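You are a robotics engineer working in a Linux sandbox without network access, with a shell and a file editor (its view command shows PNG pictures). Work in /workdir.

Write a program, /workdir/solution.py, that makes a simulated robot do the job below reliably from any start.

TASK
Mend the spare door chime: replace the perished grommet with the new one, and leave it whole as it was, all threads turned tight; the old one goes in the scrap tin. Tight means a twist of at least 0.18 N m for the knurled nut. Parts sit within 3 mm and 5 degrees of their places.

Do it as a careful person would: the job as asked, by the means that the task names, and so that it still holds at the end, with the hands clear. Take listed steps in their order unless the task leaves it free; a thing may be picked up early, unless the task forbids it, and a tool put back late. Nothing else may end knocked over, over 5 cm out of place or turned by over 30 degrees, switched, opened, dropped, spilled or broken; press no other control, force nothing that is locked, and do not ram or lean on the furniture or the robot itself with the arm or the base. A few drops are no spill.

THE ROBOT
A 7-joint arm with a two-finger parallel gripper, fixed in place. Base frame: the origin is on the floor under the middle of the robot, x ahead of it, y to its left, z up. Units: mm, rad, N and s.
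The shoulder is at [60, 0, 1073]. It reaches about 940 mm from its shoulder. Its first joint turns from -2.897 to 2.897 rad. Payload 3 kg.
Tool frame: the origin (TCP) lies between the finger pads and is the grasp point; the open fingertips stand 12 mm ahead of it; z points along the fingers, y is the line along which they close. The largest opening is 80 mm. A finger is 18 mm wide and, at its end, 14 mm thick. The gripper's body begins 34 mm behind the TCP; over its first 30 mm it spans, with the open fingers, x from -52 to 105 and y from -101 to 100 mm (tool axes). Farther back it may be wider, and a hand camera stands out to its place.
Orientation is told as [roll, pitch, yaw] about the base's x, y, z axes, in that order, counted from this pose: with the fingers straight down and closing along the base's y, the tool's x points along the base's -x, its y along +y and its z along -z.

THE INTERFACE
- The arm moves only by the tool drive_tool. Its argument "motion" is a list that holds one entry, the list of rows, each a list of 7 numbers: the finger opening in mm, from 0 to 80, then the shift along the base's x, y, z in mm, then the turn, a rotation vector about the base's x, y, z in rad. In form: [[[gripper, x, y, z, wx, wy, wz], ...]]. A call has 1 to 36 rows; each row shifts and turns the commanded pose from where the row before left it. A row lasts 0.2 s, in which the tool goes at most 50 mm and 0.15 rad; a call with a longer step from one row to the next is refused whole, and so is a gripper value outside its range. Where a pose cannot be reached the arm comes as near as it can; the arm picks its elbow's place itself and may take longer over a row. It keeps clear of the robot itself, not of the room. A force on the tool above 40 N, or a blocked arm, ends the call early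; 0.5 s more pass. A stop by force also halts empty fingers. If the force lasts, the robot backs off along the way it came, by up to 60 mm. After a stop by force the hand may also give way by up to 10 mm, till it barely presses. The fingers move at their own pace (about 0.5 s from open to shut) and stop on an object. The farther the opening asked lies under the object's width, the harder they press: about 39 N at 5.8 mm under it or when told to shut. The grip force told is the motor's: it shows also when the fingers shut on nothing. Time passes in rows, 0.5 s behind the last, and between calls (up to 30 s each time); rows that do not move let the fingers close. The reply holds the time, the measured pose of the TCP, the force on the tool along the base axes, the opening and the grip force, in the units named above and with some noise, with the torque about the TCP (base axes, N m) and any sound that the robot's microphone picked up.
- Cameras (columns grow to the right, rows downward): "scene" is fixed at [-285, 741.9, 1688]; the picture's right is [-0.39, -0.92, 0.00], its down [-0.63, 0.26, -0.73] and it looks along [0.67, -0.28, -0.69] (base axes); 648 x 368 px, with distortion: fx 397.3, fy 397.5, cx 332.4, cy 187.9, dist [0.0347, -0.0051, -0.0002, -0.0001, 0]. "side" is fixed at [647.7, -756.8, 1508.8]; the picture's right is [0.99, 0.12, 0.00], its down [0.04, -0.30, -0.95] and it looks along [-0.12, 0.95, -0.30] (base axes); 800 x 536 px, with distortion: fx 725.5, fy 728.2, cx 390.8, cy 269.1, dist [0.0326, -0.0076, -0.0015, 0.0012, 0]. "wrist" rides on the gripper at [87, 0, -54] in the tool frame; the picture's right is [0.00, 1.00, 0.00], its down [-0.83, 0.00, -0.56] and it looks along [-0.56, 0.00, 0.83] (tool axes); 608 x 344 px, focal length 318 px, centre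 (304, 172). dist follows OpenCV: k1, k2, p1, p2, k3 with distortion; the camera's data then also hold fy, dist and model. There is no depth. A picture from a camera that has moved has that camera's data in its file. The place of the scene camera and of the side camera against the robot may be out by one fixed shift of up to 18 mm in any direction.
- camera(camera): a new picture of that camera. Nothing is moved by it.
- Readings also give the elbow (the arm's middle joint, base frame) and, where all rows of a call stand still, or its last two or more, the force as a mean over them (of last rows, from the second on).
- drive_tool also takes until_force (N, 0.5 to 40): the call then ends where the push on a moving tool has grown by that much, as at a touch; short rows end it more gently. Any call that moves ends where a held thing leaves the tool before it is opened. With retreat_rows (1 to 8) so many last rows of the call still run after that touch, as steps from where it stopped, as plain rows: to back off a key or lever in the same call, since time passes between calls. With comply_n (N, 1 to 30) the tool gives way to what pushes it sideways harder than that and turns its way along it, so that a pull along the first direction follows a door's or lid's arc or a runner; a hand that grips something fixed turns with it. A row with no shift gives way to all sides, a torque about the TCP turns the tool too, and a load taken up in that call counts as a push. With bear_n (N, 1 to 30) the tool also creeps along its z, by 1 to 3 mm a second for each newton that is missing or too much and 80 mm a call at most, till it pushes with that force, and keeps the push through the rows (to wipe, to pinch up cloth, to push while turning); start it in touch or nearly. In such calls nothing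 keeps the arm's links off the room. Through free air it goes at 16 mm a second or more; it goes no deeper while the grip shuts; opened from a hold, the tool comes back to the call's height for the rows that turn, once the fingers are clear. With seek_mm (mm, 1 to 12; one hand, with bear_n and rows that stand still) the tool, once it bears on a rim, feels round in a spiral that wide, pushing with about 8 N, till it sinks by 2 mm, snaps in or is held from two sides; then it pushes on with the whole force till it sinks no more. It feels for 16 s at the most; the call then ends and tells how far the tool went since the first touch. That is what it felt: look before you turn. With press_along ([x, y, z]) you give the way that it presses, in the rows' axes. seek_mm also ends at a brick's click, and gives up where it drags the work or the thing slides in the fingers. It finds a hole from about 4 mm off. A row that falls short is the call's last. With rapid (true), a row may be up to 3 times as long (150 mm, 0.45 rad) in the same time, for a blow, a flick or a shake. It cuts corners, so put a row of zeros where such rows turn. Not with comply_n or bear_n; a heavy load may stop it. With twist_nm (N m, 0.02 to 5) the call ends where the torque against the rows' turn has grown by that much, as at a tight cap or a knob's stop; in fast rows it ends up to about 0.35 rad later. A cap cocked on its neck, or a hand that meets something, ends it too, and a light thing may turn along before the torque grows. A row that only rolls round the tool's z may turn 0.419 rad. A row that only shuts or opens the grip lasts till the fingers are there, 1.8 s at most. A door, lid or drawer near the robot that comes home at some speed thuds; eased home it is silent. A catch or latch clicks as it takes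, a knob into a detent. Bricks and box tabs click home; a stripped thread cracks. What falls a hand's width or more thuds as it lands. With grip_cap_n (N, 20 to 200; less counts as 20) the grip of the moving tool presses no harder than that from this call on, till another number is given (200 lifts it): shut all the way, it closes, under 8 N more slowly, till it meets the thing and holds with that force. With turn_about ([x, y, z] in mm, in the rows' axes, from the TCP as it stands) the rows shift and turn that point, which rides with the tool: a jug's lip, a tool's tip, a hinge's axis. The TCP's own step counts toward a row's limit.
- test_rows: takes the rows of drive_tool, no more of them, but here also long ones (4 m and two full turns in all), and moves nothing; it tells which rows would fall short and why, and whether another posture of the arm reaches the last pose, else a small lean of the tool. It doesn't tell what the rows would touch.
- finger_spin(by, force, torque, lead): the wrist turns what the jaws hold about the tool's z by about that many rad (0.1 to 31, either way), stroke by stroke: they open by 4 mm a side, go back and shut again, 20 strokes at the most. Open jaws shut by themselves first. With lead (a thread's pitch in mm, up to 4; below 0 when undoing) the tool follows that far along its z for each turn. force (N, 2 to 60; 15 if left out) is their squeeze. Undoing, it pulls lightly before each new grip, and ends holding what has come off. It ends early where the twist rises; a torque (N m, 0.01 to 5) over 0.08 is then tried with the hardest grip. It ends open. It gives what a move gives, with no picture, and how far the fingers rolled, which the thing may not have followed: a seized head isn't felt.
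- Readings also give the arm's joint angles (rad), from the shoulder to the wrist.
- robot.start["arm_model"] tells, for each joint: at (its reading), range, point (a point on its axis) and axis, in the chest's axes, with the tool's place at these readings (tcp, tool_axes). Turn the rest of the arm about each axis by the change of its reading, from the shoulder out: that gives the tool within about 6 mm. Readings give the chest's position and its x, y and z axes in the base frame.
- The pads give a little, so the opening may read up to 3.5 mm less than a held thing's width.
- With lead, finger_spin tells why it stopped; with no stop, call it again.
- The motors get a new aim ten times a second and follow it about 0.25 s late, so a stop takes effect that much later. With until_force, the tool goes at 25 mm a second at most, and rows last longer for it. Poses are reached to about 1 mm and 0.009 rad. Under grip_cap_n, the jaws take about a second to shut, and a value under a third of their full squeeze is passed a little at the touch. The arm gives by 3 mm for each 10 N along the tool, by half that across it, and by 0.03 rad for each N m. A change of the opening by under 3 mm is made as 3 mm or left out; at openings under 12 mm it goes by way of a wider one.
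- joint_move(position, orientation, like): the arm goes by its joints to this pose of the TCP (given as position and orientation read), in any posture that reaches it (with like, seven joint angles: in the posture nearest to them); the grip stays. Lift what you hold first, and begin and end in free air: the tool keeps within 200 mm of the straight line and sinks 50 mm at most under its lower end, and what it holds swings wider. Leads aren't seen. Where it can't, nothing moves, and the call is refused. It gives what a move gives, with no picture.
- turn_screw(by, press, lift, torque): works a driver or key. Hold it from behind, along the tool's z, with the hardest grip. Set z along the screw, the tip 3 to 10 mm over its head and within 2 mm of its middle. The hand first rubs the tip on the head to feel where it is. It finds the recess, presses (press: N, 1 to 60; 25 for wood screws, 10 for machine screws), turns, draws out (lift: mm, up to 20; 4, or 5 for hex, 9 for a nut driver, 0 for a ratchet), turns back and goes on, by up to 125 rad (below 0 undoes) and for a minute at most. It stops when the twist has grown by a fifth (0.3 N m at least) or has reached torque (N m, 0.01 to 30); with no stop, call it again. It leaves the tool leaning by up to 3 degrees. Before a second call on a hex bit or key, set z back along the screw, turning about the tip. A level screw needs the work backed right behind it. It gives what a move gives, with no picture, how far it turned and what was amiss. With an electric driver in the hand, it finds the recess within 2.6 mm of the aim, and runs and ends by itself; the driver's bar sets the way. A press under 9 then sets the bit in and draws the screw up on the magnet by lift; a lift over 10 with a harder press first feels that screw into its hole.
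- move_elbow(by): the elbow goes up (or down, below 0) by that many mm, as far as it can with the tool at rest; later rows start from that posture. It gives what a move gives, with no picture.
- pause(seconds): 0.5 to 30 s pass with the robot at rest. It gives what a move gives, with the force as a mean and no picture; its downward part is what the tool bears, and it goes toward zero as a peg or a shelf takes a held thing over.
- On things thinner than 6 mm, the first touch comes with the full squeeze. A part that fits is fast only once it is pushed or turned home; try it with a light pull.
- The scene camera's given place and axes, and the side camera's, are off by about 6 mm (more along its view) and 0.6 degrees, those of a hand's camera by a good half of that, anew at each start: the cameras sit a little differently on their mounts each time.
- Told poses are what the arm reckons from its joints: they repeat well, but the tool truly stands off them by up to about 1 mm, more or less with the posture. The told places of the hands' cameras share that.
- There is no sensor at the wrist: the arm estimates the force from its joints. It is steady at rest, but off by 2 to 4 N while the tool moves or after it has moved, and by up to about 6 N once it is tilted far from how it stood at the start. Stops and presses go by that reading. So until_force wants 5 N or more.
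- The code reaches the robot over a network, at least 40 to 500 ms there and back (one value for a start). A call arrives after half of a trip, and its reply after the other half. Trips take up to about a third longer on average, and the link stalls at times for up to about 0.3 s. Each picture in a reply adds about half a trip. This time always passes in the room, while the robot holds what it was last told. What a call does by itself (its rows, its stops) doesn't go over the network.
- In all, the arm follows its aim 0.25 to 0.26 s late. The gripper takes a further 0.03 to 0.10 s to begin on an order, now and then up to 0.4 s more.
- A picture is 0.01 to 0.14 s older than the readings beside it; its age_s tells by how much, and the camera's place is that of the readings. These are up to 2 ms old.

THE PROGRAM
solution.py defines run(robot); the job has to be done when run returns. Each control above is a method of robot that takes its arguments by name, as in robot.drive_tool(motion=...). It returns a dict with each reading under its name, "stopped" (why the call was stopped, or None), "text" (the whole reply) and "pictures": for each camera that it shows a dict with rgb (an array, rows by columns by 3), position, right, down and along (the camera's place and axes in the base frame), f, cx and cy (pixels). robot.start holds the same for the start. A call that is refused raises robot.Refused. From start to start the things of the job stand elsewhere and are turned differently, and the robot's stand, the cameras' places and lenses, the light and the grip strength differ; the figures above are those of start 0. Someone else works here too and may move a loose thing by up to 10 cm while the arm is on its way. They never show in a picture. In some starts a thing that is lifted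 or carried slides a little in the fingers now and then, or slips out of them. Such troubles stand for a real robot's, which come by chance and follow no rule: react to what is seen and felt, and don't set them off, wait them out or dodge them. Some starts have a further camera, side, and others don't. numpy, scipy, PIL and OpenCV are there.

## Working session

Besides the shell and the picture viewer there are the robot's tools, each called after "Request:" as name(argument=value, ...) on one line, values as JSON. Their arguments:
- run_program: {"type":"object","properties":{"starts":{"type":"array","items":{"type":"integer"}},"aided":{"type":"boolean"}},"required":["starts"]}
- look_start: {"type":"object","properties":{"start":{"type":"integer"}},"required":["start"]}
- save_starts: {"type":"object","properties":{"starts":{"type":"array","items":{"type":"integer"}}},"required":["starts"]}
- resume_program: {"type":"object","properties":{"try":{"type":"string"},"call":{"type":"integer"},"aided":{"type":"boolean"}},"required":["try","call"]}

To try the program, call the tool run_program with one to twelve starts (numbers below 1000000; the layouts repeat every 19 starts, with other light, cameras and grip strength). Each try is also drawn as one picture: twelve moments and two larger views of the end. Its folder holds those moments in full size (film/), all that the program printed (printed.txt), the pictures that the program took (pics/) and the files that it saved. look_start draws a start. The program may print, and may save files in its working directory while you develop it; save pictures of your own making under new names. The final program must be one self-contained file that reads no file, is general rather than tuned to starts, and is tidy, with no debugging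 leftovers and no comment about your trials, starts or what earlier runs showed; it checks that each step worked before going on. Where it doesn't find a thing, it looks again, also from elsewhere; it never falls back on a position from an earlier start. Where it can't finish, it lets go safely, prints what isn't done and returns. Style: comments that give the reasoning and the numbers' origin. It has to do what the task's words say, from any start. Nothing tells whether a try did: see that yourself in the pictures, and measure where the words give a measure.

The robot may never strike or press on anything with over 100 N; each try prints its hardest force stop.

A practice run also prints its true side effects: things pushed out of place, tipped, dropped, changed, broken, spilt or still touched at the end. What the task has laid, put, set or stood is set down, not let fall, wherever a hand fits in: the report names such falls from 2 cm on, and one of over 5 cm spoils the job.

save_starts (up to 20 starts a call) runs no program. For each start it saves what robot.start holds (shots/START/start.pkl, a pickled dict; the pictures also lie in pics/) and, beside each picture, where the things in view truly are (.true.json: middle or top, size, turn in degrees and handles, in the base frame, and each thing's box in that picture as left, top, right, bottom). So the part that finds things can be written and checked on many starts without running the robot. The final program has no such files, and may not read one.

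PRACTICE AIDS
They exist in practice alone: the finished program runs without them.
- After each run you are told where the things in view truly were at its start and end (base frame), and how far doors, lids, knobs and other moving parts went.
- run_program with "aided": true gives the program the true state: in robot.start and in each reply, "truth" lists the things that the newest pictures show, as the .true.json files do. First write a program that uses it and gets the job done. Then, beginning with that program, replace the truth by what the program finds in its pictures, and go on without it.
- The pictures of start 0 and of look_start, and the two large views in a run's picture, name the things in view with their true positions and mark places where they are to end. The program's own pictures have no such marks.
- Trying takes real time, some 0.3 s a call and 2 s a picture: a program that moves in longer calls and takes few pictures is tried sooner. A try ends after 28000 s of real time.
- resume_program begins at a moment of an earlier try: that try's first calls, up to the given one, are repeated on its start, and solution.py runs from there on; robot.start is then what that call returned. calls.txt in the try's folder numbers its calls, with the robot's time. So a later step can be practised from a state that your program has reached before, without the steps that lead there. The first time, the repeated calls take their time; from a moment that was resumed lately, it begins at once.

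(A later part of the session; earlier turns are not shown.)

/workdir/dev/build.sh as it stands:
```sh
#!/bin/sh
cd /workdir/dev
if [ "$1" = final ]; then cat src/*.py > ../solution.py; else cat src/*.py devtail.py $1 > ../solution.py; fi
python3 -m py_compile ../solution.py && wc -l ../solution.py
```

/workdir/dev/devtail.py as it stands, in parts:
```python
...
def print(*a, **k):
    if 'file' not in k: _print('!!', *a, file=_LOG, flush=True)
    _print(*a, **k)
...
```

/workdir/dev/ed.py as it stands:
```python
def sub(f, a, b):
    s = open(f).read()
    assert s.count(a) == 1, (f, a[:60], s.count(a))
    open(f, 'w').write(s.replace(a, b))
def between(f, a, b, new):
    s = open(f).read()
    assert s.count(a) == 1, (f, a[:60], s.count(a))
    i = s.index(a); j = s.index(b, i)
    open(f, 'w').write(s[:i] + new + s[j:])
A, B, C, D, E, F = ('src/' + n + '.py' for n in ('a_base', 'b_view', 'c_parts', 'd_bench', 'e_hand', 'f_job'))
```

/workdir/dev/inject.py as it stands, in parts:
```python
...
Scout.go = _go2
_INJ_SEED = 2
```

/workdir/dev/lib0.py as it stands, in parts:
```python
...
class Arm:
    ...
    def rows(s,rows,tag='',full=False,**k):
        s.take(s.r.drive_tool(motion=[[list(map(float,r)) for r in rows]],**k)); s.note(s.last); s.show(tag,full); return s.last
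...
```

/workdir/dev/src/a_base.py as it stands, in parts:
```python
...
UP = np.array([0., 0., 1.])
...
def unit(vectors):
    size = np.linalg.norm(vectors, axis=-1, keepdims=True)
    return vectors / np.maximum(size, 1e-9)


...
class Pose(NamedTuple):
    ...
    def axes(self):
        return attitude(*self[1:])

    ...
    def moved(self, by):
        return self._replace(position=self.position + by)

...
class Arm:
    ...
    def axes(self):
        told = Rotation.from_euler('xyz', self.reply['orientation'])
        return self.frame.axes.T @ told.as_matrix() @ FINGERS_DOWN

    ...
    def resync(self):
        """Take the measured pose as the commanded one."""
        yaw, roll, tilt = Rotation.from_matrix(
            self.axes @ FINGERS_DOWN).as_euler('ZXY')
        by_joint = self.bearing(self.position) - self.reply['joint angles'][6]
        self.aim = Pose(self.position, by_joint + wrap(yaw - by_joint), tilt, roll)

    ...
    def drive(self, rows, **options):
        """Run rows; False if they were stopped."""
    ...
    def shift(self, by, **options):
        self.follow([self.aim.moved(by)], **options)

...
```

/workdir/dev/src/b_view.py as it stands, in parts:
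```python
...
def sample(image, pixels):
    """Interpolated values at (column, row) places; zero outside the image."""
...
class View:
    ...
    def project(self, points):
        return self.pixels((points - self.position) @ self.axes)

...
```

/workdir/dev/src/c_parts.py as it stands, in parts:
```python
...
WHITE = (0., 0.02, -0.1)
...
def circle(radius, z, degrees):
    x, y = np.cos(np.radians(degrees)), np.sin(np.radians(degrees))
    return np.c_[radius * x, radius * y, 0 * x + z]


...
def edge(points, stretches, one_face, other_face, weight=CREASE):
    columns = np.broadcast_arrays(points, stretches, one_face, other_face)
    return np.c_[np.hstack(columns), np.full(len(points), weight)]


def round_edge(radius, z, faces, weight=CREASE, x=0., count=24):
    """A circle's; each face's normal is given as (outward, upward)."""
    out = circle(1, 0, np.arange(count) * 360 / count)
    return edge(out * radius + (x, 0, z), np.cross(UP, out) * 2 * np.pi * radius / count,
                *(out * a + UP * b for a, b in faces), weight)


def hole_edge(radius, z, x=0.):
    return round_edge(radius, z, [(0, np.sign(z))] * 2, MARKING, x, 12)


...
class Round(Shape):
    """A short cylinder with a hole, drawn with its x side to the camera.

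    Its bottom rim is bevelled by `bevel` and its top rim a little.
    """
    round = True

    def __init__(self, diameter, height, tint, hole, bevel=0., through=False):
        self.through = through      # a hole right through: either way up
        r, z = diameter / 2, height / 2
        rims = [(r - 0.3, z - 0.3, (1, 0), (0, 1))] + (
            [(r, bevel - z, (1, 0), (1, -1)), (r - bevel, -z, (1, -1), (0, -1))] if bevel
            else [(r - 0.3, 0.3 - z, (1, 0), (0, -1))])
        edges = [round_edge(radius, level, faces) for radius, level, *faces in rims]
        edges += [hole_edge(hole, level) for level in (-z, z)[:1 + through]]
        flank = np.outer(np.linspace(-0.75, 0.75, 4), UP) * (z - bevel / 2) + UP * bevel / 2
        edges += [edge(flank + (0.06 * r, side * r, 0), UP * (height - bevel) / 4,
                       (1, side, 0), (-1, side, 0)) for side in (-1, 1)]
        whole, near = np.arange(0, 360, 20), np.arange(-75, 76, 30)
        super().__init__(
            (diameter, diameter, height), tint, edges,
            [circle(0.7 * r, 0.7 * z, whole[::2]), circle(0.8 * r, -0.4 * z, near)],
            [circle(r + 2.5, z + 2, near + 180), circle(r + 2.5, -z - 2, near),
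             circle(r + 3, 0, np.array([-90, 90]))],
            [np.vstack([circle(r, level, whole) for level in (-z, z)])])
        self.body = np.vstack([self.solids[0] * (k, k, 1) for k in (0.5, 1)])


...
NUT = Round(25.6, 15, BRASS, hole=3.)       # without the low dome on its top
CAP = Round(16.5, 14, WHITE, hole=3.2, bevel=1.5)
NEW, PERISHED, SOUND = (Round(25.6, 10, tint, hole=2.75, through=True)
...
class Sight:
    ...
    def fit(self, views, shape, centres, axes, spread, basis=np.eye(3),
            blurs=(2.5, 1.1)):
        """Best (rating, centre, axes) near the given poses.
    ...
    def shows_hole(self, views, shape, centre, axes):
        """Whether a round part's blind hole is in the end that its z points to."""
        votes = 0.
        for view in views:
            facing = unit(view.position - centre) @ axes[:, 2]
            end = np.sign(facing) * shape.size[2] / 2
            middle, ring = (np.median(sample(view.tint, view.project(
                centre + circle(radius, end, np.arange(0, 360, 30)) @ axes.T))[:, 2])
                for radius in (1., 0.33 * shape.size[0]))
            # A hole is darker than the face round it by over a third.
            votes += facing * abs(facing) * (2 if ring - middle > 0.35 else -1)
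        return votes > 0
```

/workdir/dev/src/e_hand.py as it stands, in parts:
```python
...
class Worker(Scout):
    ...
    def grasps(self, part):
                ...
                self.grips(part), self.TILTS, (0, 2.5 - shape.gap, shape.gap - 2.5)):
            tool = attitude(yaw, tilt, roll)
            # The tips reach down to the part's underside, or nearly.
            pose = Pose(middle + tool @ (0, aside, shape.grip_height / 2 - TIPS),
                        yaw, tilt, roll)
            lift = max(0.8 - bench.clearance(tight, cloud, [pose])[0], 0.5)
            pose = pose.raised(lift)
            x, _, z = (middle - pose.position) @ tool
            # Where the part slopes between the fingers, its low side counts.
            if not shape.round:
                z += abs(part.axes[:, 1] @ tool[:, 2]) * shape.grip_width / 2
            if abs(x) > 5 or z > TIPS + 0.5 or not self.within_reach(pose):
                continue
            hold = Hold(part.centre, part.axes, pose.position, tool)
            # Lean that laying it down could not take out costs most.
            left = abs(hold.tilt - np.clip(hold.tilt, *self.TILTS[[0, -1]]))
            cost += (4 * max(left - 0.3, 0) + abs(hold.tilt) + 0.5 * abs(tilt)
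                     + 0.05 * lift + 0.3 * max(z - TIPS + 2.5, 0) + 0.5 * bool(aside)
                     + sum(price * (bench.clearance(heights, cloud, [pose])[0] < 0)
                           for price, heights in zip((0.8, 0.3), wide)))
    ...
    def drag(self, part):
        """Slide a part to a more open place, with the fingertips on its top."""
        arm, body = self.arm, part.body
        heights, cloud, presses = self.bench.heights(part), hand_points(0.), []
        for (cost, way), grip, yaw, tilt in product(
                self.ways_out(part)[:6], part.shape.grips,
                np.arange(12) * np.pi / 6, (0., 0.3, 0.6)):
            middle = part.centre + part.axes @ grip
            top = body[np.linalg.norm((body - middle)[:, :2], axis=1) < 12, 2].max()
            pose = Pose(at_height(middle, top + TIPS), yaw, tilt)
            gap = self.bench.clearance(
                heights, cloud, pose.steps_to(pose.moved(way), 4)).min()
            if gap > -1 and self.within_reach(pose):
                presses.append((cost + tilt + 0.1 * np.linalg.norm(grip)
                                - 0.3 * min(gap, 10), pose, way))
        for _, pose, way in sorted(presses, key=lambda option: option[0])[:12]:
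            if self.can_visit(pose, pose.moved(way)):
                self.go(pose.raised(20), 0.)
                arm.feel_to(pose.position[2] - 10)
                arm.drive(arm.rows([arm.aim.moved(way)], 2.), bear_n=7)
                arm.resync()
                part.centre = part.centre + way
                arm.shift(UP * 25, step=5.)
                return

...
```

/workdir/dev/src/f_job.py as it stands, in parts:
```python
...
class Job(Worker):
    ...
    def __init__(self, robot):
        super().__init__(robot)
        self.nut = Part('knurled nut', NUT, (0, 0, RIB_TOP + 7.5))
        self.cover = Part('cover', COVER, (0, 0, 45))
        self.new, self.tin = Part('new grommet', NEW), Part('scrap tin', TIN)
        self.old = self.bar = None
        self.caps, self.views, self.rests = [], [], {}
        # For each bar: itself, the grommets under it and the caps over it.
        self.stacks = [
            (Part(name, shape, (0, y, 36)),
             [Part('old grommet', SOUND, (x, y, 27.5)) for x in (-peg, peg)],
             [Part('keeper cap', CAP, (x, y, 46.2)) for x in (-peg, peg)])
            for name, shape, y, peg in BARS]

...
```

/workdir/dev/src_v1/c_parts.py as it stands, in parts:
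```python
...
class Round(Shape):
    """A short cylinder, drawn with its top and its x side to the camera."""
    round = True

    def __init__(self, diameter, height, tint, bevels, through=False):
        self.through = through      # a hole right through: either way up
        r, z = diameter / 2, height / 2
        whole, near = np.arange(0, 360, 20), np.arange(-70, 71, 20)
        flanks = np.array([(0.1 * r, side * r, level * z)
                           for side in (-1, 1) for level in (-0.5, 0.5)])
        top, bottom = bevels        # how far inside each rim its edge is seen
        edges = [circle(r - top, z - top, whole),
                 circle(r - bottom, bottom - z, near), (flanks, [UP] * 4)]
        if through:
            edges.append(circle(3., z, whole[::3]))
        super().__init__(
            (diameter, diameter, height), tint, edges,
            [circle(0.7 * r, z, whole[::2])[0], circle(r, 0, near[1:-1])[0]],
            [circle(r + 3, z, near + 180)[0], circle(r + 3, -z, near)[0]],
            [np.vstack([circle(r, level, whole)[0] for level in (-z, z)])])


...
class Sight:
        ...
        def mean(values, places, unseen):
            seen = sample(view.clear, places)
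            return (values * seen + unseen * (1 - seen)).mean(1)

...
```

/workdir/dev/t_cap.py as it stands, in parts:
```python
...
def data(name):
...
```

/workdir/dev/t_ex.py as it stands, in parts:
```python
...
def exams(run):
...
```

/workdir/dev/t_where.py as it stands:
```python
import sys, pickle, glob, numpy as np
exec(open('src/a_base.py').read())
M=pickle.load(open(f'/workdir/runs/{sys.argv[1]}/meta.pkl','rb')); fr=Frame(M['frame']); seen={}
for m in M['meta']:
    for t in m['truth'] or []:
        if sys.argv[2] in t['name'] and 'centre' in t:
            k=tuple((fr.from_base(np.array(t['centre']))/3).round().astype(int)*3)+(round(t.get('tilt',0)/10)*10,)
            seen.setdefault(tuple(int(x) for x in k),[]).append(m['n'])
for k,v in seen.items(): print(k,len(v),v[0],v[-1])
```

View /tmp/a.png

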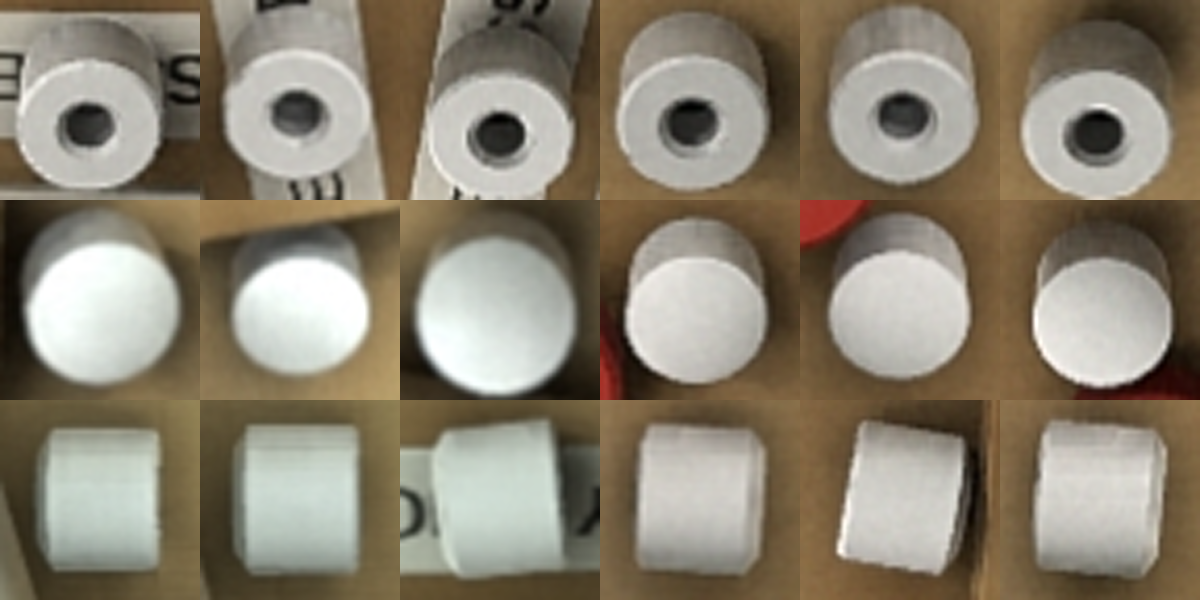

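```bash
cd /workdir/dev; python3 - <<'EOF'
from ed import *
between(C, "    Its bottom rim is bevelled", '    """\n    round = True', '')
sub(C, '''to the camera.

    """''', '''to the camera."""''')
sub(C, 'tint, hole, bevel=0., through=False', 'tint, hole, through=False')
between(C, "        rims = [(r - 0.3", "        whole, near", """        edges = [round_edge(r - 0.3, side * (z - 0.3), [(1, 0), (0, side)])
                 for side in (-1, 1)]
        edges += [hole_edge(hole, level) for level in (-z, z)[:1 + through]]
        flank = np.outer(np.linspace(-0.75, 0.75, 4), UP) * z
        edges += [edge(flank + (0.06 * r, side * r, 0), UP * height / 4,
                       (1, side, 0), (-1, side, 0)) for side in (-1, 1)]
""")
sub(C, 'CAP = Round(16.5, 14, WHITE, hole=3.2, bevel=1.5)', 'CAP = Round(17, 13, WHITE, hole=2.7)')
EOF
cat > t_cap3.py <<'EOF'
from t_cap import *
D=data('keeper cap')
for d,h,hole in [(17,14,2.7),(17,13,2.7),(17,12.4,2.7),(17.5,13,2.7)]:
    S=Round(d,h,WHITE,hole=hole); R={0:[],1:[],2:[]}
    for e in D:
        _,c,A=e['fit']; k=int(round(e['true'][2]/90)); sp=np.array([1.5,1.5,1.5,.06,.06,.06])
        f=sorted([e['sight'].fit(e['views'],S,c,a,sp) for a in (A,A*(1,-1,-1))],key=lambda f:-f[0])
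        ok=1 if k==1 else (f[0][2][2,2]>0)==(k==0)
        R[k].append((f[0][0],f[0][0]-f[1][0],(e['true'][0]-f[0][1])[2],ok)); e['new',h,d]=f
    print(d,h,hole,*[np.mean(R[k],0).round(3) for k in R if R[k]],flush=True)
for e in D:
    if e['true'][2]<5: continue
    f=e['new',13,17]; r,c,A=f[0]; s=''
    for v in e['views']:
        facing=unit(v.position-c)@A[:,2]; end=np.sign(facing)*6.5
        val=lambda rads,q:np.percentile(sample(v.tint,v.project(c+np.vstack([circle(rad,end,np.arange(0,360,30)) for rad in rads])@A.T))[:,2],q)
        s+=' | %5.2f: %5.2f'%(facing,val((4.5,6.),25)-val((.7,1.4,2.1),15))
    print(e['run'][4:],e['n'],e['true'][2],'gap %.3f'%(r-f[1][0]),s)
EOF
time python3 t_cap3.py
```

```text
17 14 2.7 [0.78 0.09 0.28 1.  ] [ 0.74  0.02 -0.76  1.  ] [ 0.76  0.01 -0.42  1.  ]
17 13 2.7 [0.78 0.09 0.   1.  ] [ 0.75  0.02 -0.84  1.  ] [ 0.77  0.01 -0.66  1.  ]
17 12.4 2.7 [ 0.78  0.09 -0.29  1.  ] [ 0.74  0.01 -1.02  1.  ] [ 0.77  0.01 -0.81  1.  ]
17.5 13 2.7 [ 0.78  0.09 -0.01  1.  ] [ 0.74  0.02 -0.78  1.  ] [ 0.76  0.01 -0.75  1.  ]
start11 675 168 gap 0.002  | -0.90:  1.37 | -0.95:  1.10 | -0.80:  1.67
start11 724 90 gap 0.010  | -0.21:  0.01 |  0.36: -0.09 | -0.42:  1.17
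start0 279 87 gap 0.023  |  0.49:  0.39 |  0.12: -0.04 |  0.21:  0.11
start0 619 90 gap 0.019  |  0.49:  0.55 |  0.08: -0.05 |  0.22:  0.16
start0 684 87 gap 0.017  |  0.48:  0.44 |  0.05: -0.02 |  0.21:  0.08
start0 716 180 gap 0.015  | -0.92:  1.45 | -0.90:  1.16 | -0.91:  1.70
start0 802 90 gap 0.016  | -0.11: -0.14 |  0.38: -0.04 | -0.49:  0.88
start1 674 180 gap 0.021  | -0.89:  1.44 | -0.89:  1.22 | -0.89:  1.56
start1 703 89 gap 0.005  |  0.33:  0.32 | -0.24: -0.04 |  0.23:  0.09
start1 764 87 gap 0.036  |  0.59: -0.17 |  0.13: -0.00 |  0.32: -0.11
start1 891 87 gap 0.008  |  0.19: -0.10 |  0.45:  0.29 | -0.39:  0.01
start1 956 87 gap 0.007  |  0.08: -0.08 |  0.47:  0.16 | -0.43: -0.04
start1 1014 180 gap 0.011  | -0.91:  1.47 | -0.90:  1.19 | -0.88:  1.64
start1 1044 87 gap 0.002  |  0.30:  0.34 | -0.27: -0.02 |  0.18:  0.15
start1 1074 180 gap 0.010  | -0.90:  1.60 | -0.91:  1.32 | -0.87:  1.63
start1 1103 87 gap 0.009  |  0.31:  0.46 | -0.25: -0.08 |  0.22:  0.19
start1 1134 180 gap 0.011  | -0.90:  1.46 | -0.89:  1.17 | -0.88:  1.56
start1 1164 87 gap 0.032  |  0.58: -0.16 |  0.10: -0.05 |  0.33: -0.13
start13 722 90 gap 0.008  |  0.49:  0.42 |  0.15: -0.18 |  0.06: -0.08
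start13 750 180 gap 0.005  | -0.89:  1.36 | -0.88:  1.08 | -0.90:  1.68
start13 779 90 gap 0.016  |  0.39:  0.28 |  0.00: -0.01 | -0.00: -0.22
start13 809 180 gap 0.013  | -0.90:  1.35 | -0.88:  1.07 | -0.89:  1.66
start13 839 87 gap 0.022  | -0.08: -0.16 |  0.45: -0.12 | -0.43:  0.62
start18 246 87 gap 0.010  |  0.38:  0.28 |  0.00: -0.12 |  0.03: -0.06
start9 693 87 gap 0.029  |  0.58: -0.11 |  0.29: -0.04 |  0.12: -0.11
real	1m44.483s
user	1m37.075s
sys	0m2.411s
```

```bash
cd /workdir/dev; python3 - <<'EOF'
from ed import *
sub(C, 'CAP = Round(17, 13, WHITE, hole=2.7)', 'CAP = Round(17, 14, WHITE, hole=2.7)')
sub(F, '(x, y, 46.2)', '(x, y, 46)')
between(C, "            middle, ring = (np.median", "        return votes > 0", """            middle, ring = (np.percentile(sample(view.tint, view.project(
                centre + np.vstack([circle(radius, end, np.arange(0, 360, 30))
                                    for radius in radii]) @ axes.T))[:, 2], share)
                for radii, share in (((0.7, 1.4, 2.1), 15), ((4.5, 6.), 25)))
            # Seen head-on a hole is far darker than its face, aslant only a little.
            hole = ring - middle > 0.06 + 0.6 * facing ** 4
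            votes += facing * abs(facing) * (2 if hole else -1)
""")
sub(E, """            # Where the part slopes between the fingers, its low side counts.
            if not shape.round:
                z += abs(part.axes[:, 1] @ tool[:, 2]) * shape.grip_width / 2
""", """            # The tips must get past the widest place of a part that lies on its
            # side, and to the low side of one that slopes between them.
            z += (2.5 * np.sin(part.lean) if shape.round
                  else abs(part.axes[:, 1] @ tool[:, 2]) * shape.grip_width / 2)
""")
sub(E, """                arm.drive(arm.rows([arm.aim.moved(way)], 2.), bear_n=7)
                arm.resync()
                part.centre = part.centre + way
                arm.shift(UP * 25, step=5.)
""", """                arm.drive(arm.rows([arm.aim.moved(way)], 2.), bear_n=7, until_force=18)
                part.centre = part.centre + way
                # Only in free air does the arm stand where it is commanded to.
                arm.resync()
                arm.shift(UP * 28, step=5., give=20.)
                arm.resync()
""")
EOF
cat > t_nut.py <<'EOF'
from t_cap import *
for run in runs:
  seen=[]
  for e in exams(run):
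    t=e['true']
    if e['name']!='knurled nut' or t is None or any(np.allclose(t[0],k,atol=1.5) for k in seen): continue
    seen.append(t[0]); r,c,A=e['fit']; s=''
    for v in e['views']:
        facing=unit(v.position-c)@A[:,2]; end=np.sign(facing)*7.5
        val=lambda rads,q:np.percentile(sample(v.tint,v.project(c+np.vstack([circle(rad,end,np.arange(0,360,30)) for rad in rads])@A.T))[:,2],q)
        s+=' |%5.2f:%5.2f'%(facing,val((4.5,6.),25)-val((.7,1.4,2.1),15))
    if t[0][2]<80 or t[2]>5: print(e['run'][9:],e['n'],t[2],'%.2f'%r,(t[0]-c).round(0),s)
EOF
python3 t_nut.py
```

```text
11 111 87 0.39 [-22. -45. -30.]  |-0.25: 0.03 | 0.09:-0.13 | 0.08:-0.13
11 199 0 0.75 [-0.  0.  1.]  | 0.89: 0.04 | 0.91: 0.05 | 0.87:-0.06
11 948 0 0.71 [0. 0. 1.]  | 0.93:-0.01 | 0.94:-0.01 | 0.84:-0.09
3 795 0 0.74 [-0.  0.  2.]  | 0.89: 0.05 | 0.89: 0.03 | 0.89:-0.05
5 205 0 0.20 [-41.  41.  -8.]  | 0.40: 0.16 | 0.82:-0.12 | 0.05: 0.01
5 725 0 0.71 [ 0. -0.  0.]  | 0.88: 0.06 | 0.84:-0.07 | 0.96:-0.05
1 1314 180 0.36 [-57.  11. -38.]  |-0.34: 0.01 | 0.05:-0.00 | 0.03:-0.01
1 1361 87 0.72 [-0.  1. -0.]  |-0.44: 1.46 |-0.02: 0.01 |-0.06:-0.02
1 1392 0 0.74 [-1.  0.  1.]  | 0.91: 0.08 | 0.90:-0.02 | 0.88:-0.08
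13 111 0 0.72 [-0. -1.  0.]  | 0.82: 0.02 | 0.91:-0.01 | 0.80:-0.05
13 1033 0 0.71 [-1. -1.  0.]  | 0.92: 0.05 | 0.85:-0.06 | 0.95:-0.05
18 734 0 0.37 [159. 118. -49.]  | 0.29:-0.26 |-0.08:-0.07 |-0.05:-0.01
9 111 0 0.71 [0. 0. 2.]  | 0.83: 0.03 | 0.93:-0.03 | 0.78:-0.04
```

```bash
cd /workdir/dev; sed -i 's/_INJ_SEED = 2/_INJ_SEED = 3/' inject.py; ./build.sh inject.py
```

```text
2024 ../solution.py
```

Request:
run_program(starts=[4,6,10,14,15,17], aided=true)

```text
start 4: the program ran to its end; ended at 2331 s after 1432 calls; force stops 0; side effects: none; picture: runs/029_start4/film.png
truly, at the start (base frame, mm): new grommet middle [333.0, 516.0, 917.0], turned -8.0 degrees; chime cover middle [511.0, 511.0, 945.0], turned -45.0 degrees; knurled nut middle [511.0, 511.0, 984.0], turned -45.0 degrees; chime scrap top [350.0, 647.0, 904.0], turned -33.0 degrees
truly, at the end (base frame, mm): new grommet middle [449.0, 514.0, 928.0], turned -52.0 degrees; chime cover middle [512.0, 511.0, 945.0], turned -45.0 degrees; knurled nut middle [511.0, 511.0, 984.0], turned 160.0 degrees; perished grommet middle [352.0, 651.0, 909.0], turned 168.0 degrees; chime scrap top [353.0, 652.0, 904.0], turned -33.0 degrees; torch middle [586.0, 727.0, 922.0], turned -155.0 degrees; scrap tin middle [353.0, 652.0, 914.0], turned -33.0 degrees; tape measure middle [734.0, 663.0, 933.0], turned 165.0 degrees; battery tester spring contact middle [682.0, 260.0, 925.0], slid to -0.0 (shut 0.0, open 6.0); rubber mallet middle [904.0, 437.0, 929.0], turned 143.0 degrees; battery tester middle [720.0, 253.0, 915.0], turned -53.0 degrees; battery tester button middle [712.0, 222.0, 920.0], slid to -0.0 (shut 0.0, open 2.0); workbench right drawer middle [656.0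, 384.0, 731.0], slid to 0.0 (shut 0.0, open 370.0); anchors drawer of the organizer middle [493.0, 930.0, 1099.0], slid to 0.0 (shut 0.0, open 110.0); spackle tub middle [744.0, 689.0, 1423.0], turned -23.0 degrees; door chime leaflet middle [961.0, 522.0, 1050.0], turned -45.0 degrees
truly, parts that move: battery tester spring contact slides from 0 (shut) to 6 (open) mm: -0 at the start, -0 to -0 on the way, -0 at the end; battery tester button slides from 0 (shut) to 2 (open) mm: -0 at the start, -0 to -0 on the way, -0 at the end; anchors drawer of the organizer slides from 0 (shut) to 110 (open) mm: 0 at the start, 0 to 0 on the way, 0 at the end; faucet drawer of the organizer slides from 0 (shut) to 110 (open) mm: 0 at the start, 0 to 0 on the way, 0 at the end; washers drawer of the organizer slides from 0 (shut) to 110 (open) mm: -0 at the start, -0 to -0 on the way, -0 at the end; spare drawer of the organizer slides from 0 (shut) to 110 (open) mm: 0 at the start, 0 to 0 on the way, 0 at the end; felt drawer of the organizer slides from 0 (shut) to 110 (open) mm: 0 at the start, 0 to 0 on the way, 0 at the end; workbench right drawer slides from 0 (shut) to 370 (open) mm: 0 at the start, 0 to 0 on the way, 0 at the end
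undo the nut: the knurled nut slipped out of the fingers
lift the cover off: the knurled nut slipped out of the fingers
lift the cover off: the knurled nut is not where it should be
lift the cover off: the knurled nut slipped out of the fingers
lift the cover off: the knurled nut is not where it should be
pull the first keeper cap off: the keeper cap slipped out of the fingers
pull the second keeper cap off: the keeper cap slipped out of the fingers
lift the tone bar off: the new grommet slipped out of the fingers
lift the tone bar off: the long bar slipped out of the fingers
put the old grommet in the tin: the old grommet slipped out of the fingers
put the old grommet in the tin: the old grommet lay where it is hard to take
put the old grommet in the tin: the old grommet is not where it should be
fit the new grommet: the new grommet slipped out of the fingers
put the tone bar back: the long bar slipped out of the fingers
press the first keeper cap on: the keeper cap slipped out of the fingers
press the first keeper cap on: a finger met something beside the keeper cap
press the second keeper cap on: the keeper cap slipped out of the fingers
screw the nut on tight: the knurled nut slipped out of the fingers
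The chime is mended.

start 6: the program ran to its end; ended at 8167 s after 5067 calls; force stops 0; side effects: chime keeper1 on the floor; picture: runs/029_start6/film.png
truly, at the start (base frame, mm): new grommet middle [305.0, 373.0, 905.0], turned -72.0 degrees; chime cover middle [476.0, 476.0, 945.0], turned -45.0 degrees; knurled nut middle [476.0, 476.0, 984.0], turned -45.0 degrees; chime scrap top [285.0, 626.0, 904.0], turned -60.0 degrees; battery tester spring contact middle [647.0, 225.0, 925.0], slid to -0.0 (shut 0.0, open 6.0); battery tester button middle [677.0, 187.0, 920.0], slid to -0.0 (shut 0.0, open 2.0); battery tester middle [684.0, 218.0, 915.0], turned -53.0 degrees
truly, at the end (base frame, mm): new grommet middle [414.0, 478.0, 928.0], turned -78.0 degrees; long tone bar middle [447.0, 446.0, 936.0], turned -44.0 degrees; short tone bar middle [506.0, 506.0, 936.0], turned -45.0 degrees; chime cover middle [653.0, 370.0, 930.0], turned -135.0 degrees; keeper cap middle [414.0, 479.0, 946.0], turned 138.0 degrees; keeper cap middle [479.0, 532.0, 946.0], turned -45.0 degrees; keeper cap middle [532.0, 479.0, 946.0], turned -45.0 degrees; knurled nut middle [265.0, 513.0, 909.0], turned -18.0 degrees; perished grommet middle [285.0, 627.0, 909.0], turned -45.0 degrees; chime scrap top [285.0, 626.0, 904.0], turned -60.0 degrees; battery tester spring contact middle [647.0, 225.0, 925.0], slid to -0.0 (shut 0.0, open 6.0); rubber mallet middle [868.0, 402.0, 929.0], turned 143.0 degrees; battery tester middle [684.0, 218.0, 915.0], turned -53.0 degrees; battery tester button middle [677.0, 187.0, 920.0], slid to -0.0 (shut 0.0, open 2.0); tape measure middle [699.0, 628.0, 933.0], turned 165.0 degrees; door chime leaflet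 middle [925.0, 487.0, 1050.0], turned -45.0 degrees
truly, parts that move: battery tester spring contact slides from 0 (shut) to 6 (open) mm: -0 at the start, -0 to -0 on the way, -0 at the end; battery tester button slides from 0 (shut) to 2 (open) mm: -0 at the start, -0 to -0 on the way, -0 at the end; anchors drawer of the organizer slides from 0 (shut) to 110 (open) mm: 0 at the start, 0 to 0 on the way, 0 at the end; faucet drawer of the organizer slides from 0 (shut) to 110 (open) mm: 0 at the start, 0 to 0 on the way, 0 at the end; washers drawer of the organizer slides from 0 (shut) to 110 (open) mm: -0 at the start, -0 to -0 on the way, -0 at the end; workbench right drawer slides from 0 (shut) to 370 (open) mm: 0 at the start, 0 to 0 on the way, 0 at the end; spare drawer of the organizer slides from 0 (shut) to 110 (open) mm: 0 at the start, 0 to 0 on the way, 0 at the end; workbench left top drawer slides from 0 (shut) to 370 (open) mm: 0 at the start, 0 to 0 on the way, 0 at the end
undo the nut: the knurled nut slipped out of the fingers
pull the first keeper cap off: the keeper cap slipped out of the fingers
pull the second keeper cap off: the keeper cap slipped out of the fingers
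pull the second keeper cap off: the keeper cap is nowhere to be seen
pull the second keeper cap off: the keeper cap is nowhere to be seen
lift the tone bar off: the knurled nut slipped out of the fingers
lift the tone bar off: the long bar slipped out of the fingers
fit the new grommet: the new grommet slipped out of the fingers
put the tone bar back: the long bar slipped out of the fingers
press the first keeper cap on: the keeper cap slipped out of the fingers
press the first keeper cap on: the keeper cap does not go down to its place
press the first keeper cap on: a finger met something beside the keeper cap
press the first keeper cap on: a finger met something beside the keeper cap
press the first keeper cap on: the keeper cap lay where it is hard to take
press the second keeper cap on: the keeper cap lay where it is hard to take
press the second keeper cap on: the keeper cap lay where it is hard to take
press the second keeper cap on: the keeper cap lay where it is hard to take
press the second keeper cap on: the keeper cap lay where it is hard to take
press the second keeper cap on: the keeper cap lay where it is hard to take
press the second keeper cap on: the keeper cap lay where it is hard to take
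press the second keeper cap on: the keeper cap lay where it is hard to take
press the second keeper cap on: the keeper cap lay where it is hard to take
press the second keeper cap on: the keeper cap lay where it is hard to take
press the second keeper cap on: the keeper cap lay where it is hard to take
press the second keeper cap on: the keeper cap lay where it is hard to take
press the second keeper cap on: the keeper cap is nowhere to be seen
press the second keeper cap on: the keeper cap is nowhere to be seen
press the second keeper cap on: the keeper cap lay where it is hard to take
press the second keeper cap on: the keeper cap lay where it is hard to take
Not done: press the second keeper cap on; put the cover back; screw the nut on tight

start 10: the program ran to its end; ended at 5870 s after 3566 calls; force stops 0; side effects: chime keeper0 on the floor; picture: runs/029_start10/film.png
truly, at the start (base frame, mm): new grommet middle [475.0, 337.0, 905.0], turned -7.0 degrees; chime cover middle [476.0, 547.0, 945.0], turned -45.0 degrees; knurled nut middle [476.0, 547.0, 984.0], turned -45.0 degrees; chime scrap top [293.0, 735.0, 904.0], turned -52.0 degrees; battery tester spring contact middle [647.0, 295.0, 925.0], slid to -0.0 (shut 0.0, open 6.0); battery tester button middle [677.0, 257.0, 920.0], slid to -0.0 (shut 0.0, open 2.0); battery tester middle [684.0, 288.0, 915.0], turned -53.0 degrees
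truly, at the end (base frame, mm): new grommet middle [414.0, 549.0, 928.0], turned 83.0 degrees; grommet middle [479.0, 484.0, 928.0], turned -45.0 degrees; grommet middle [479.0, 603.0, 928.0], turned -45.0 degrees; grommet middle [532.0, 549.0, 928.0], turned -45.0 degrees; long tone bar middle [447.0, 517.0, 936.0], turned -45.0 degrees; short tone bar middle [506.0, 576.0, 936.0], turned -45.0 degrees; chime cover middle [625.0, 410.0, 930.0], turned -135.0 degrees; keeper cap middle [524.0, 322.0, 907.0], turned -45.0 degrees; keeper cap middle [479.0, 603.0, 946.0], turned -45.0 degrees; keeper cap middle [532.0, 549.0, 946.0], turned -45.0 degrees; knurled nut middle [337.0, 620.0, 909.0], turned -66.0 degrees; perished grommet middle [292.0, 735.0, 909.0], turned 19.0 degrees; torch middle [550.0, 762.0, 922.0], turned -155.0 degrees; tape measure middle [699.0, 699.0, 933.0], turned 165.0 degrees; scrap tin middle [293.0, 735.0, 914.0], turned -52.0 degrees; rubber mallet middle [868.0, 472.0, 929.0], turned 143.0 degrees
truly, parts that move: battery tester spring contact slides from 0 (shut) to 6 (open) mm: -0 at the start, -0 to -0 on the way, -0 at the end; battery tester button slides from 0 (shut) to 2 (open) mm: -0 at the start, -0 to -0 on the way, -0 at the end; anchors drawer of the organizer slides from 0 (shut) to 110 (open) mm: 0 at the start, 0 to 0 on the way, 0 at the end; faucet drawer of the organizer slides from 0 (shut) to 110 (open) mm: 0 at the start, 0 to 0 on the way, 0 at the end; washers drawer of the organizer slides from 0 (shut) to 110 (open) mm: -0 at the start, -0 to -0 on the way, -0 at the end; spare drawer of the organizer slides from 0 (shut) to 110 (open) mm: 0 at the start, 0 to 0 on the way, 0 at the end; felt drawer of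 the organizer slides from 0 (shut) to 110 (open) mm: 0 at the start, 0 to 0 on the way, 0 at the end; workbench right drawer slides from 0 (shut) to 370 (open) mm: 0 at the start, 0 to 0 on the way, 0 at the end
undo the nut: the knurled nut slipped out of the fingers
pull the first keeper cap off: the keeper cap slipped out of the fingers
pull the second keeper cap off: the keeper cap slipped out of the fingers
lift the tone bar off: the keeper cap slipped out of the fingers
lift the tone bar off: the long bar slipped out of the fingers
lift the tone bar off: the long bar lay where it is hard to take
put the old grommet in the tin: the old grommet slipped out of the fingers
put the tone bar back: the long bar slipped out of the fingers
put the tone bar back: the long bar lay where it is hard to take
press the first keeper cap on: the keeper cap slipped out of the fingers
press the first keeper cap on: the keeper cap is nowhere to be seen
press the first keeper cap on: the keeper cap is nowhere to be seen
press the first keeper cap on: the keeper cap is nowhere to be seen
press the first keeper cap on: the keeper cap is nowhere to be seen
press the first keeper cap on: the arm fell short of a pose
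press the first keeper cap on: the keeper cap is nowhere to be seen
press the first keeper cap on: the keeper cap is nowhere to be seen
press the first keeper cap on: the keeper cap is nowhere to be seen
press the first keeper cap on: the keeper cap is nowhere to be seen
press the first keeper cap on: the arm fell short of a pose
press the first keeper cap on: the keeper cap is nowhere to be seen
press the first keeper cap on: the keeper cap is nowhere to be seen
press the first keeper cap on: the keeper cap is nowhere to be seen
press the first keeper cap on: the keeper cap is nowhere to be seen
Not done: press the first keeper cap on; press the second keeper cap on; put the cover back; screw the nut on tight

start 14: the program ran to its end; ended at 5802 s after 3852 calls; force stops 0; side effects: none; picture: runs/029_start14/film.png
truly, at the start (base frame, mm): new grommet middle [363.0, 552.0, 917.0], turned 112.0 degrees; chime cover middle [476.0, 617.0, 945.0], turned -45.0 degrees; knurled nut middle [476.0, 617.0, 984.0], turned -45.0 degrees; chime scrap top [298.0, 773.0, 904.0], turned -13.0 degrees
truly, at the end (base frame, mm): new grommet middle [414.0, 620.0, 928.0], turned -21.0 degrees; chime cover middle [476.0, 618.0, 945.0], turned -45.0 degrees; knurled nut middle [476.0, 617.0, 984.0], turned 177.0 degrees; perished grommet middle [298.0, 774.0, 909.0], turned 35.0 degrees; chime scrap top [298.0, 773.0, 904.0], turned -13.0 degrees; torch middle [550.0, 833.0, 922.0], turned -155.0 degrees; tape measure middle [699.0, 770.0, 933.0], turned 165.0 degrees; scrap tin middle [298.0, 773.0, 914.0], turned -13.0 degrees; battery tester spring contact middle [647.0, 366.0, 925.0], slid to -0.0 (shut 0.0, open 6.0); rubber mallet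 middle [868.0, 543.0, 929.0], turned 143.0 degrees; battery tester middle [684.0, 359.0, 915.0], turned -53.0 degrees; battery tester button middle [677.0, 328.0, 920.0], slid to -0.0 (shut 0.0, open 2.0); wall anchor middle [468.0, 1001.0, 1089.0], turned 153.0 degrees; workbench right drawer middle [621.0, 490.0, 731.0], slid to 0.0 (shut 0.0, open 370.0); anchors drawer of the organizer middle [457.0, 1036.0, 1099.0], slid to 0.0 (shut 0.0, open 110.0); spackle tub middle [709.0, 795.0, 1423.0], turned -23.0 degrees
truly, parts that move: battery tester spring contact slides from 0 (shut) to 6 (open) mm: -0 at the start, -0 to -0 on the way, -0 at the end; battery tester button slides from 0 (shut) to 2 (open) mm: -0 at the start, -0 to -0 on the way, -0 at the end; anchors drawer of the organizer slides from 0 (shut) to 110 (open) mm: 0 at the start, 0 to 0 on the way, 0 at the end; faucet drawer of the organizer slides from 0 (shut) to 110 (open) mm: 0 at the start, 0 to 0 on the way, 0 at the end; washers drawer of the organizer slides from 0 (shut) to 110 (open) mm: -0 at the start, -0 to -0 on the way, -0 at the end; spare drawer of the organizer slides from 0 (shut) to 110 (open) mm: 0 at the start, 0 to 0 on the way, 0 at the end; felt drawer of the organizer slides from 0 (shut) to 110 (open) mm: 0 at the start, 0 to 0 on the way, 0 at the end; workbench right drawer slides from 0 (shut) to 370 (open) mm: 0 at the start, 0 to 0 on the way, 0 at the end
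lift the cover off: the new grommet is not where it should be
pull the first keeper cap off: the keeper cap slipped out of the fingers
pull the second keeper cap off: the keeper cap slipped out of the fingers
pull the second keeper cap off: the keeper cap is nowhere to be seen
pull the second keeper cap off: the keeper cap is nowhere to be seen
pull the second keeper cap off: the keeper cap is nowhere to be seen
pull the second keeper cap off: the keeper cap is nowhere to be seen
pull the second keeper cap off: the arm fell short of a pose
pull the second keeper cap off: the keeper cap is nowhere to be seen
pull the second keeper cap off: the keeper cap is nowhere to be seen
pull the second keeper cap off: the keeper cap is nowhere to be seen
pull the second keeper cap off: the keeper cap is nowhere to be seen
pull the second keeper cap off: the keeper cap is nowhere to be seen
pull the second keeper cap off: the keeper cap is nowhere to be seen
pull the second keeper cap off: the arm fell short of a pose
pull the second keeper cap off: the keeper cap is nowhere to be seen
lift the tone bar off: the new grommet slipped out of the fingers
lift the tone bar off: the long bar slipped out of the fingers
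put the old grommet in the tin: the old grommet slipped out of the fingers
put the tone bar back: the long bar slipped out of the fingers
press the first keeper cap on: a finger met something beside the keeper cap
press the first keeper cap on: a finger met something beside the keeper cap
press the first keeper cap on: the keeper cap lay where it is hard to take
press the first keeper cap on: the keeper cap slipped out of the fingers
press the second keeper cap on: the keeper cap lay where it is hard to take
press the second keeper cap on: the keeper cap is not where it should be
screw the nut on tight: the knurled nut slipped out of the fingers
The chime is mended.

start 15: the program ran to its end; ended at 1999 s after 1185 calls; force stops 1, the hardest at 40 N; side effects: none; picture: runs/029_start15/film.png
truly, at the start (base frame, mm): new grommet middle [477.0, 323.0, 905.0], turned 119.0 degrees; chime cover middle [441.0, 582.0, 945.0], turned -45.0 degrees; knurled nut middle [441.0, 582.0, 984.0], turned -45.0 degrees; chime scrap top [223.0, 766.0, 904.0], turned -26.0 degrees
truly, at the end (base frame, mm): new grommet middle [378.0, 584.0, 928.0], turned 118.0 degrees; chime cover middle [441.0, 581.0, 945.0], turned -45.0 degrees; knurled nut middle [441.0, 582.0, 984.0], turned -15.0 degrees; perished grommet middle [223.0, 766.0, 909.0], turned 0.0 degrees; chime scrap top [222.0, 767.0, 904.0], turned -27.0 degrees; torch middle [515.0, 798.0, 922.0], turned -155.0 degrees; tape measure middle [663.0, 734.0, 933.0], turned 165.0 degrees; battery tester spring contact middle [612.0, 331.0, 925.0], slid to -0.0 (shut 0.0, open 6.0); rubber mallet middle [833.0, 508.0, 929.0], turned 143.0 degrees; scrap tin middle [222.0, 767.0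, 914.0], turned -27.0 degrees; battery tester middle [649.0, 324.0, 915.0], turned -53.0 degrees; battery tester button middle [641.0, 293.0, 920.0], slid to -0.0 (shut 0.0, open 2.0); faucet washer middle [431.0, 967.0, 1001.0], turned 153.0 degrees; workbench right drawer middle [585.0, 455.0, 731.0], slid to 0.0 (shut 0.0, open 370.0); wall anchor middle [424.0, 999.0, 1089.0], turned 144.0 degrees; anchors drawer of the organizer middle [422.0, 1000.0, 1099.0], slid to 0.0 (shut 0.0, open 110.0)
truly, parts that move: battery tester spring contact slides from 0 (shut) to 6 (open) mm: -0 at the start, -0 to -0 on the way, -0 at the end; battery tester button slides from 0 (shut) to 2 (open) mm: -0 at the start, -0 to -0 on the way, -0 at the end; anchors drawer of the organizer slides from 0 (shut) to 110 (open) mm: 0 at the start, 0 to 0 on the way, 0 at the end; faucet drawer of the organizer slides from 0 (shut) to 110 (open) mm: 0 at the start, 0 to 0 on the way, 0 at the end; washers drawer of the organizer slides from 0 (shut) to 110 (open) mm: -0 at the start, -0 to -0 on the way, -0 at the end; workbench right drawer slides from 0 (shut) to 370 (open) mm: 0 at the start, 0 to 0 on the way, 0 at the end; spare drawer of the organizer slides from 0 (shut) to 110 (open) mm: 0 at the start, 0 to 0 on the way, 0 at the end; workbench left top drawer slides from 0 (shut) to 370 (open) mm: 0 at the start, 0 to 0 on the way, 0 at the end
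undo the nut: the knurled nut slipped out of the fingers
lift the cover off: the cover slipped out of the fingers
pull the second keeper cap off: the keeper cap slipped out of the fingers
lift the tone bar off: the keeper cap slipped out of the fingers
lift the tone bar off: the long bar slipped out of the fingers
lift the tone bar off: the long bar lay where it is hard to take
lift the tone bar off: the long bar lay where it is hard to take
lift the tone bar off: the long bar lay where it is hard to take
put the old grommet in the tin: the old grommet slipped out of the fingers
put the tone bar back: the long bar slipped out of the fingers
put the tone bar back: the long bar lay where it is hard to take
put the tone bar back: the long bar does not go down to its place
press the first keeper cap on: the keeper cap slipped out of the fingers
put the cover back: the cover slipped out of the fingers
put the cover back: the cover slipped out of the fingers
screw the nut on tight: the knurled nut slipped out of the fingers
The chime is mended.

start 17: the program ran to its end; ended at 1773 s after 1084 calls; force stops 0; side effects: chime worn was dropped, not set down; picture: runs/029_start17/film.png
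truly, at the start (base frame, mm): new grommet middle [342.0, 361.0, 911.0], turned -123.0 degrees; chime cover middle [405.0, 547.0, 945.0], turned -45.0 degrees; knurled nut middle [405.0, 547.0, 984.0], turned -45.0 degrees; chime scrap top [136.0, 631.0, 904.0], turned -65.0 degrees; scrap tin middle [136.0, 631.0, 914.0], turned -65.0 degrees
truly, at the end (base frame, mm): new grommet middle [343.0, 549.0, 928.0], turned -165.0 degrees; chime cover middle [406.0, 547.0, 945.0], turned -45.0 degrees; knurled nut middle [405.0, 547.0, 984.0], turned -15.0 degrees; chime scrap top [136.0, 631.0, 904.0], turned -65.0 degrees; torch middle [479.0, 762.0, 922.0], turned -155.0 degrees; tape measure middle [628.0, 699.0, 933.0], turned 165.0 degrees; battery tester spring contact middle [576.0, 295.0, 925.0], slid to -0.0 (shut 0.0, open 6.0); scrap tin middle [136.0, 631.0, 914.0], turned -65.0 degrees; rubber mallet middle [798.0, 472.0, 929.0], turned 143.0 degrees; battery tester middle [614.0, 288.0, 915.0], turned -53.0 degrees; battery tester button middle [606.0, 257.0, 921.0], slid to -0.0 (shut 0.0, open 2.0); workbench right drawer middle [550.0, 419.0, 731.0], slid to 0.0 (shut 0.0, open 370.0); anchors drawer of the organizer middle [387.0, 965.0, 1099.0], slid to 0.0 (shut 0.0, open 110.0); spackle tub middle [638.0, 724.0, 1423.0], turned -23.0 degrees; door chime leaflet middle [855.0, 558.0, 1050.0], turned -45.0 degrees; faucet drawer of the organizer middle [387.0, 965.0, 1014.0], slid to 0.0 (shut 0.0, open 110.0)
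truly, parts that move: battery tester spring contact slides from 0 (shut) to 6 (open) mm: -0 at the start, -0 to -0 on the way, -0 at the end; battery tester button slides from 0 (shut) to 2 (open) mm: -0 at the start, -0 to -0 on the way, -0 at the end; anchors drawer of the organizer slides from 0 (shut) to 110 (open) mm: 0 at the start, 0 to 0 on the way, 0 at the end; faucet drawer of the organizer slides from 0 (shut) to 110 (open) mm: 0 at the start, 0 to 0 on the way, 0 at the end; washers drawer of the organizer slides from 0 (shut) to 110 (open) mm: -0 at the start, -0 to -0 on the way, -0 at the end; spare drawer of the organizer slides from 0 (shut) to 110 (open) mm: 0 at the start, 0 to 0 on the way, 0 at the end; felt drawer of the organizer slides from 0 (shut) to 110 (open) mm: 0 at the start, 0 to 0 on the way, 0 at the end; workbench right drawer slides from 0 (shut) to 370 (open) mm: 0 at the start, 0 to 0 on the way, 0 at the end
undo the nut: the knurled nut slipped out of the fingers
lift the tone bar off: the long bar slipped out of the fingers
lift the tone bar off: the long bar lay where it is hard to take
lift the tone bar off: the long bar lay where it is hard to take
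put the old grommet in the tin: the old grommet slipped out of the fingers
fit the new grommet: the new grommet slipped out of the fingers
put the tone bar back: the long bar slipped out of the fingers
press the first keeper cap on: the keeper cap slipped out of the fingers
press the second keeper cap on: the keeper cap slipped out of the fingers
put the cover back: the cover slipped out of the fingers
The chime is mended.
```

```bash
cd /workdir/dev; for r in 029_start6 029_start10 029_start14; do echo == $r; python3 t_where.py $r cap | grep -v "42, 4[58], 0" | head -14; grep -A2 "INJECT keeper" ../runs/$r/log.txt | grep -v "^!!\|^--" | sed -e 's/F \[.*w /w /; s/  */ /g' | cut -c1-120 | grep "INJECT\|heard"; done
```

```text
== 029_start6
(-168, -51, 9, 90) 104 184 1216
(-168, -78, 30, 20) 1 1225 1225
(-165, -81, 9, 0) 5 1233 1251
(-168, -75, 30, 110) 1 1300 1300
(-174, -81, 9, 90) 4 1308 1322
(-222, -114, 27, 160) 1 1332 1332
(-45, -42, 72, 180) 1 1353 1353
(-45, -42, 57, 180) 1 1360 1360
(-165, -78, 27, 180) 1 1368 1368
(-165, -78, 30, 100) 1 1401 1401
(-138, -57, 12, 60) 11 1408 1456
(-153, -57, 9, 0) 5 1468 1485
(-45, -42, 72, 0) 1 1491 1491
(-45, -42, 54, 0) 1 1498 1498
 INJECT keeper cap 1 from [-45.26 -42.51 72.84] to [-168. -92.26 30.83]
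 INJECT keeper cap 2 from [ 46.34 -42.35 73.25] to [ 168. -100.46 31.24]
# 222 drive_ 9 t 452.4 [107.4 -71.5 68.1] w 0.0 heard: thud, thud
 INJECT keeper cap 7 from [-164.75 -79.98 35.05] to [-46. -40.81 77.03]
== 029_start10
(-60, -48, 45, 0) 9 170 203
(-117, -99, 21, 90) 10 214 281
(192, -123, 27, 0) 1 255 255
(192, -123, 6, 0) 335 260 3557
(-120, -108, 21, 90) 6 294 323
(-168, -108, 30, 10) 1 332 332
(-168, -108, 6, 0) 69 339 903
 INJECT keeper cap 1 from [-46.03 -42.24 73.13] to [-168. -91.11 31.1 ]
 INJECT keeper cap 1 from [-61.49 -48.12 72. ] to [-168. -99.26 30.7 ]
 INJECT keeper cap 2 from [-115.09 -100.3 47.46] to [-172.66 -105.31 31.09]
 INJECT keeper cap 5 from [-167.64 -107.98 34.91] to [-46. -41.22 76.9 ]
# 907 drive_ 12 t 1522.3 [-61.3 -49.8 74.7] w 0.0 heard: thud, thud, thud, thud
== 029_start14
(-150, -129, 6, 0) 329 175 3383
(63, -78, 21, 90) 461 203 3289
(111, -66, 21, 90) 35 3299 3622
(-159, -132, 6, 0) 5 3395 3412
(-141, -117, 6, 0) 5 3422 3439
(-48, -42, 72, 0) 1 3445 3445
(-45, -39, 54, 0) 1 3452 3452
(105, -117, 39, 40) 1 3630 3630
(96, -114, 18, 0) 5 3638 3656
(45, -42, 72, 0) 1 3661 3661
(45, -39, 54, 0) 1 3668 3668
 INJECT keeper cap 8 from [-45.69 -42.56 73.04] to [-168. -155.04 31.04]
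 INJECT keeper cap 5 from [ 46.13 -42.6 73.15] to [ 104.33 -115.67 43.14]
 INJECT keeper cap 1 from [-160.55 -135.47 37.51] to [-46. -45.59 76.54]
```

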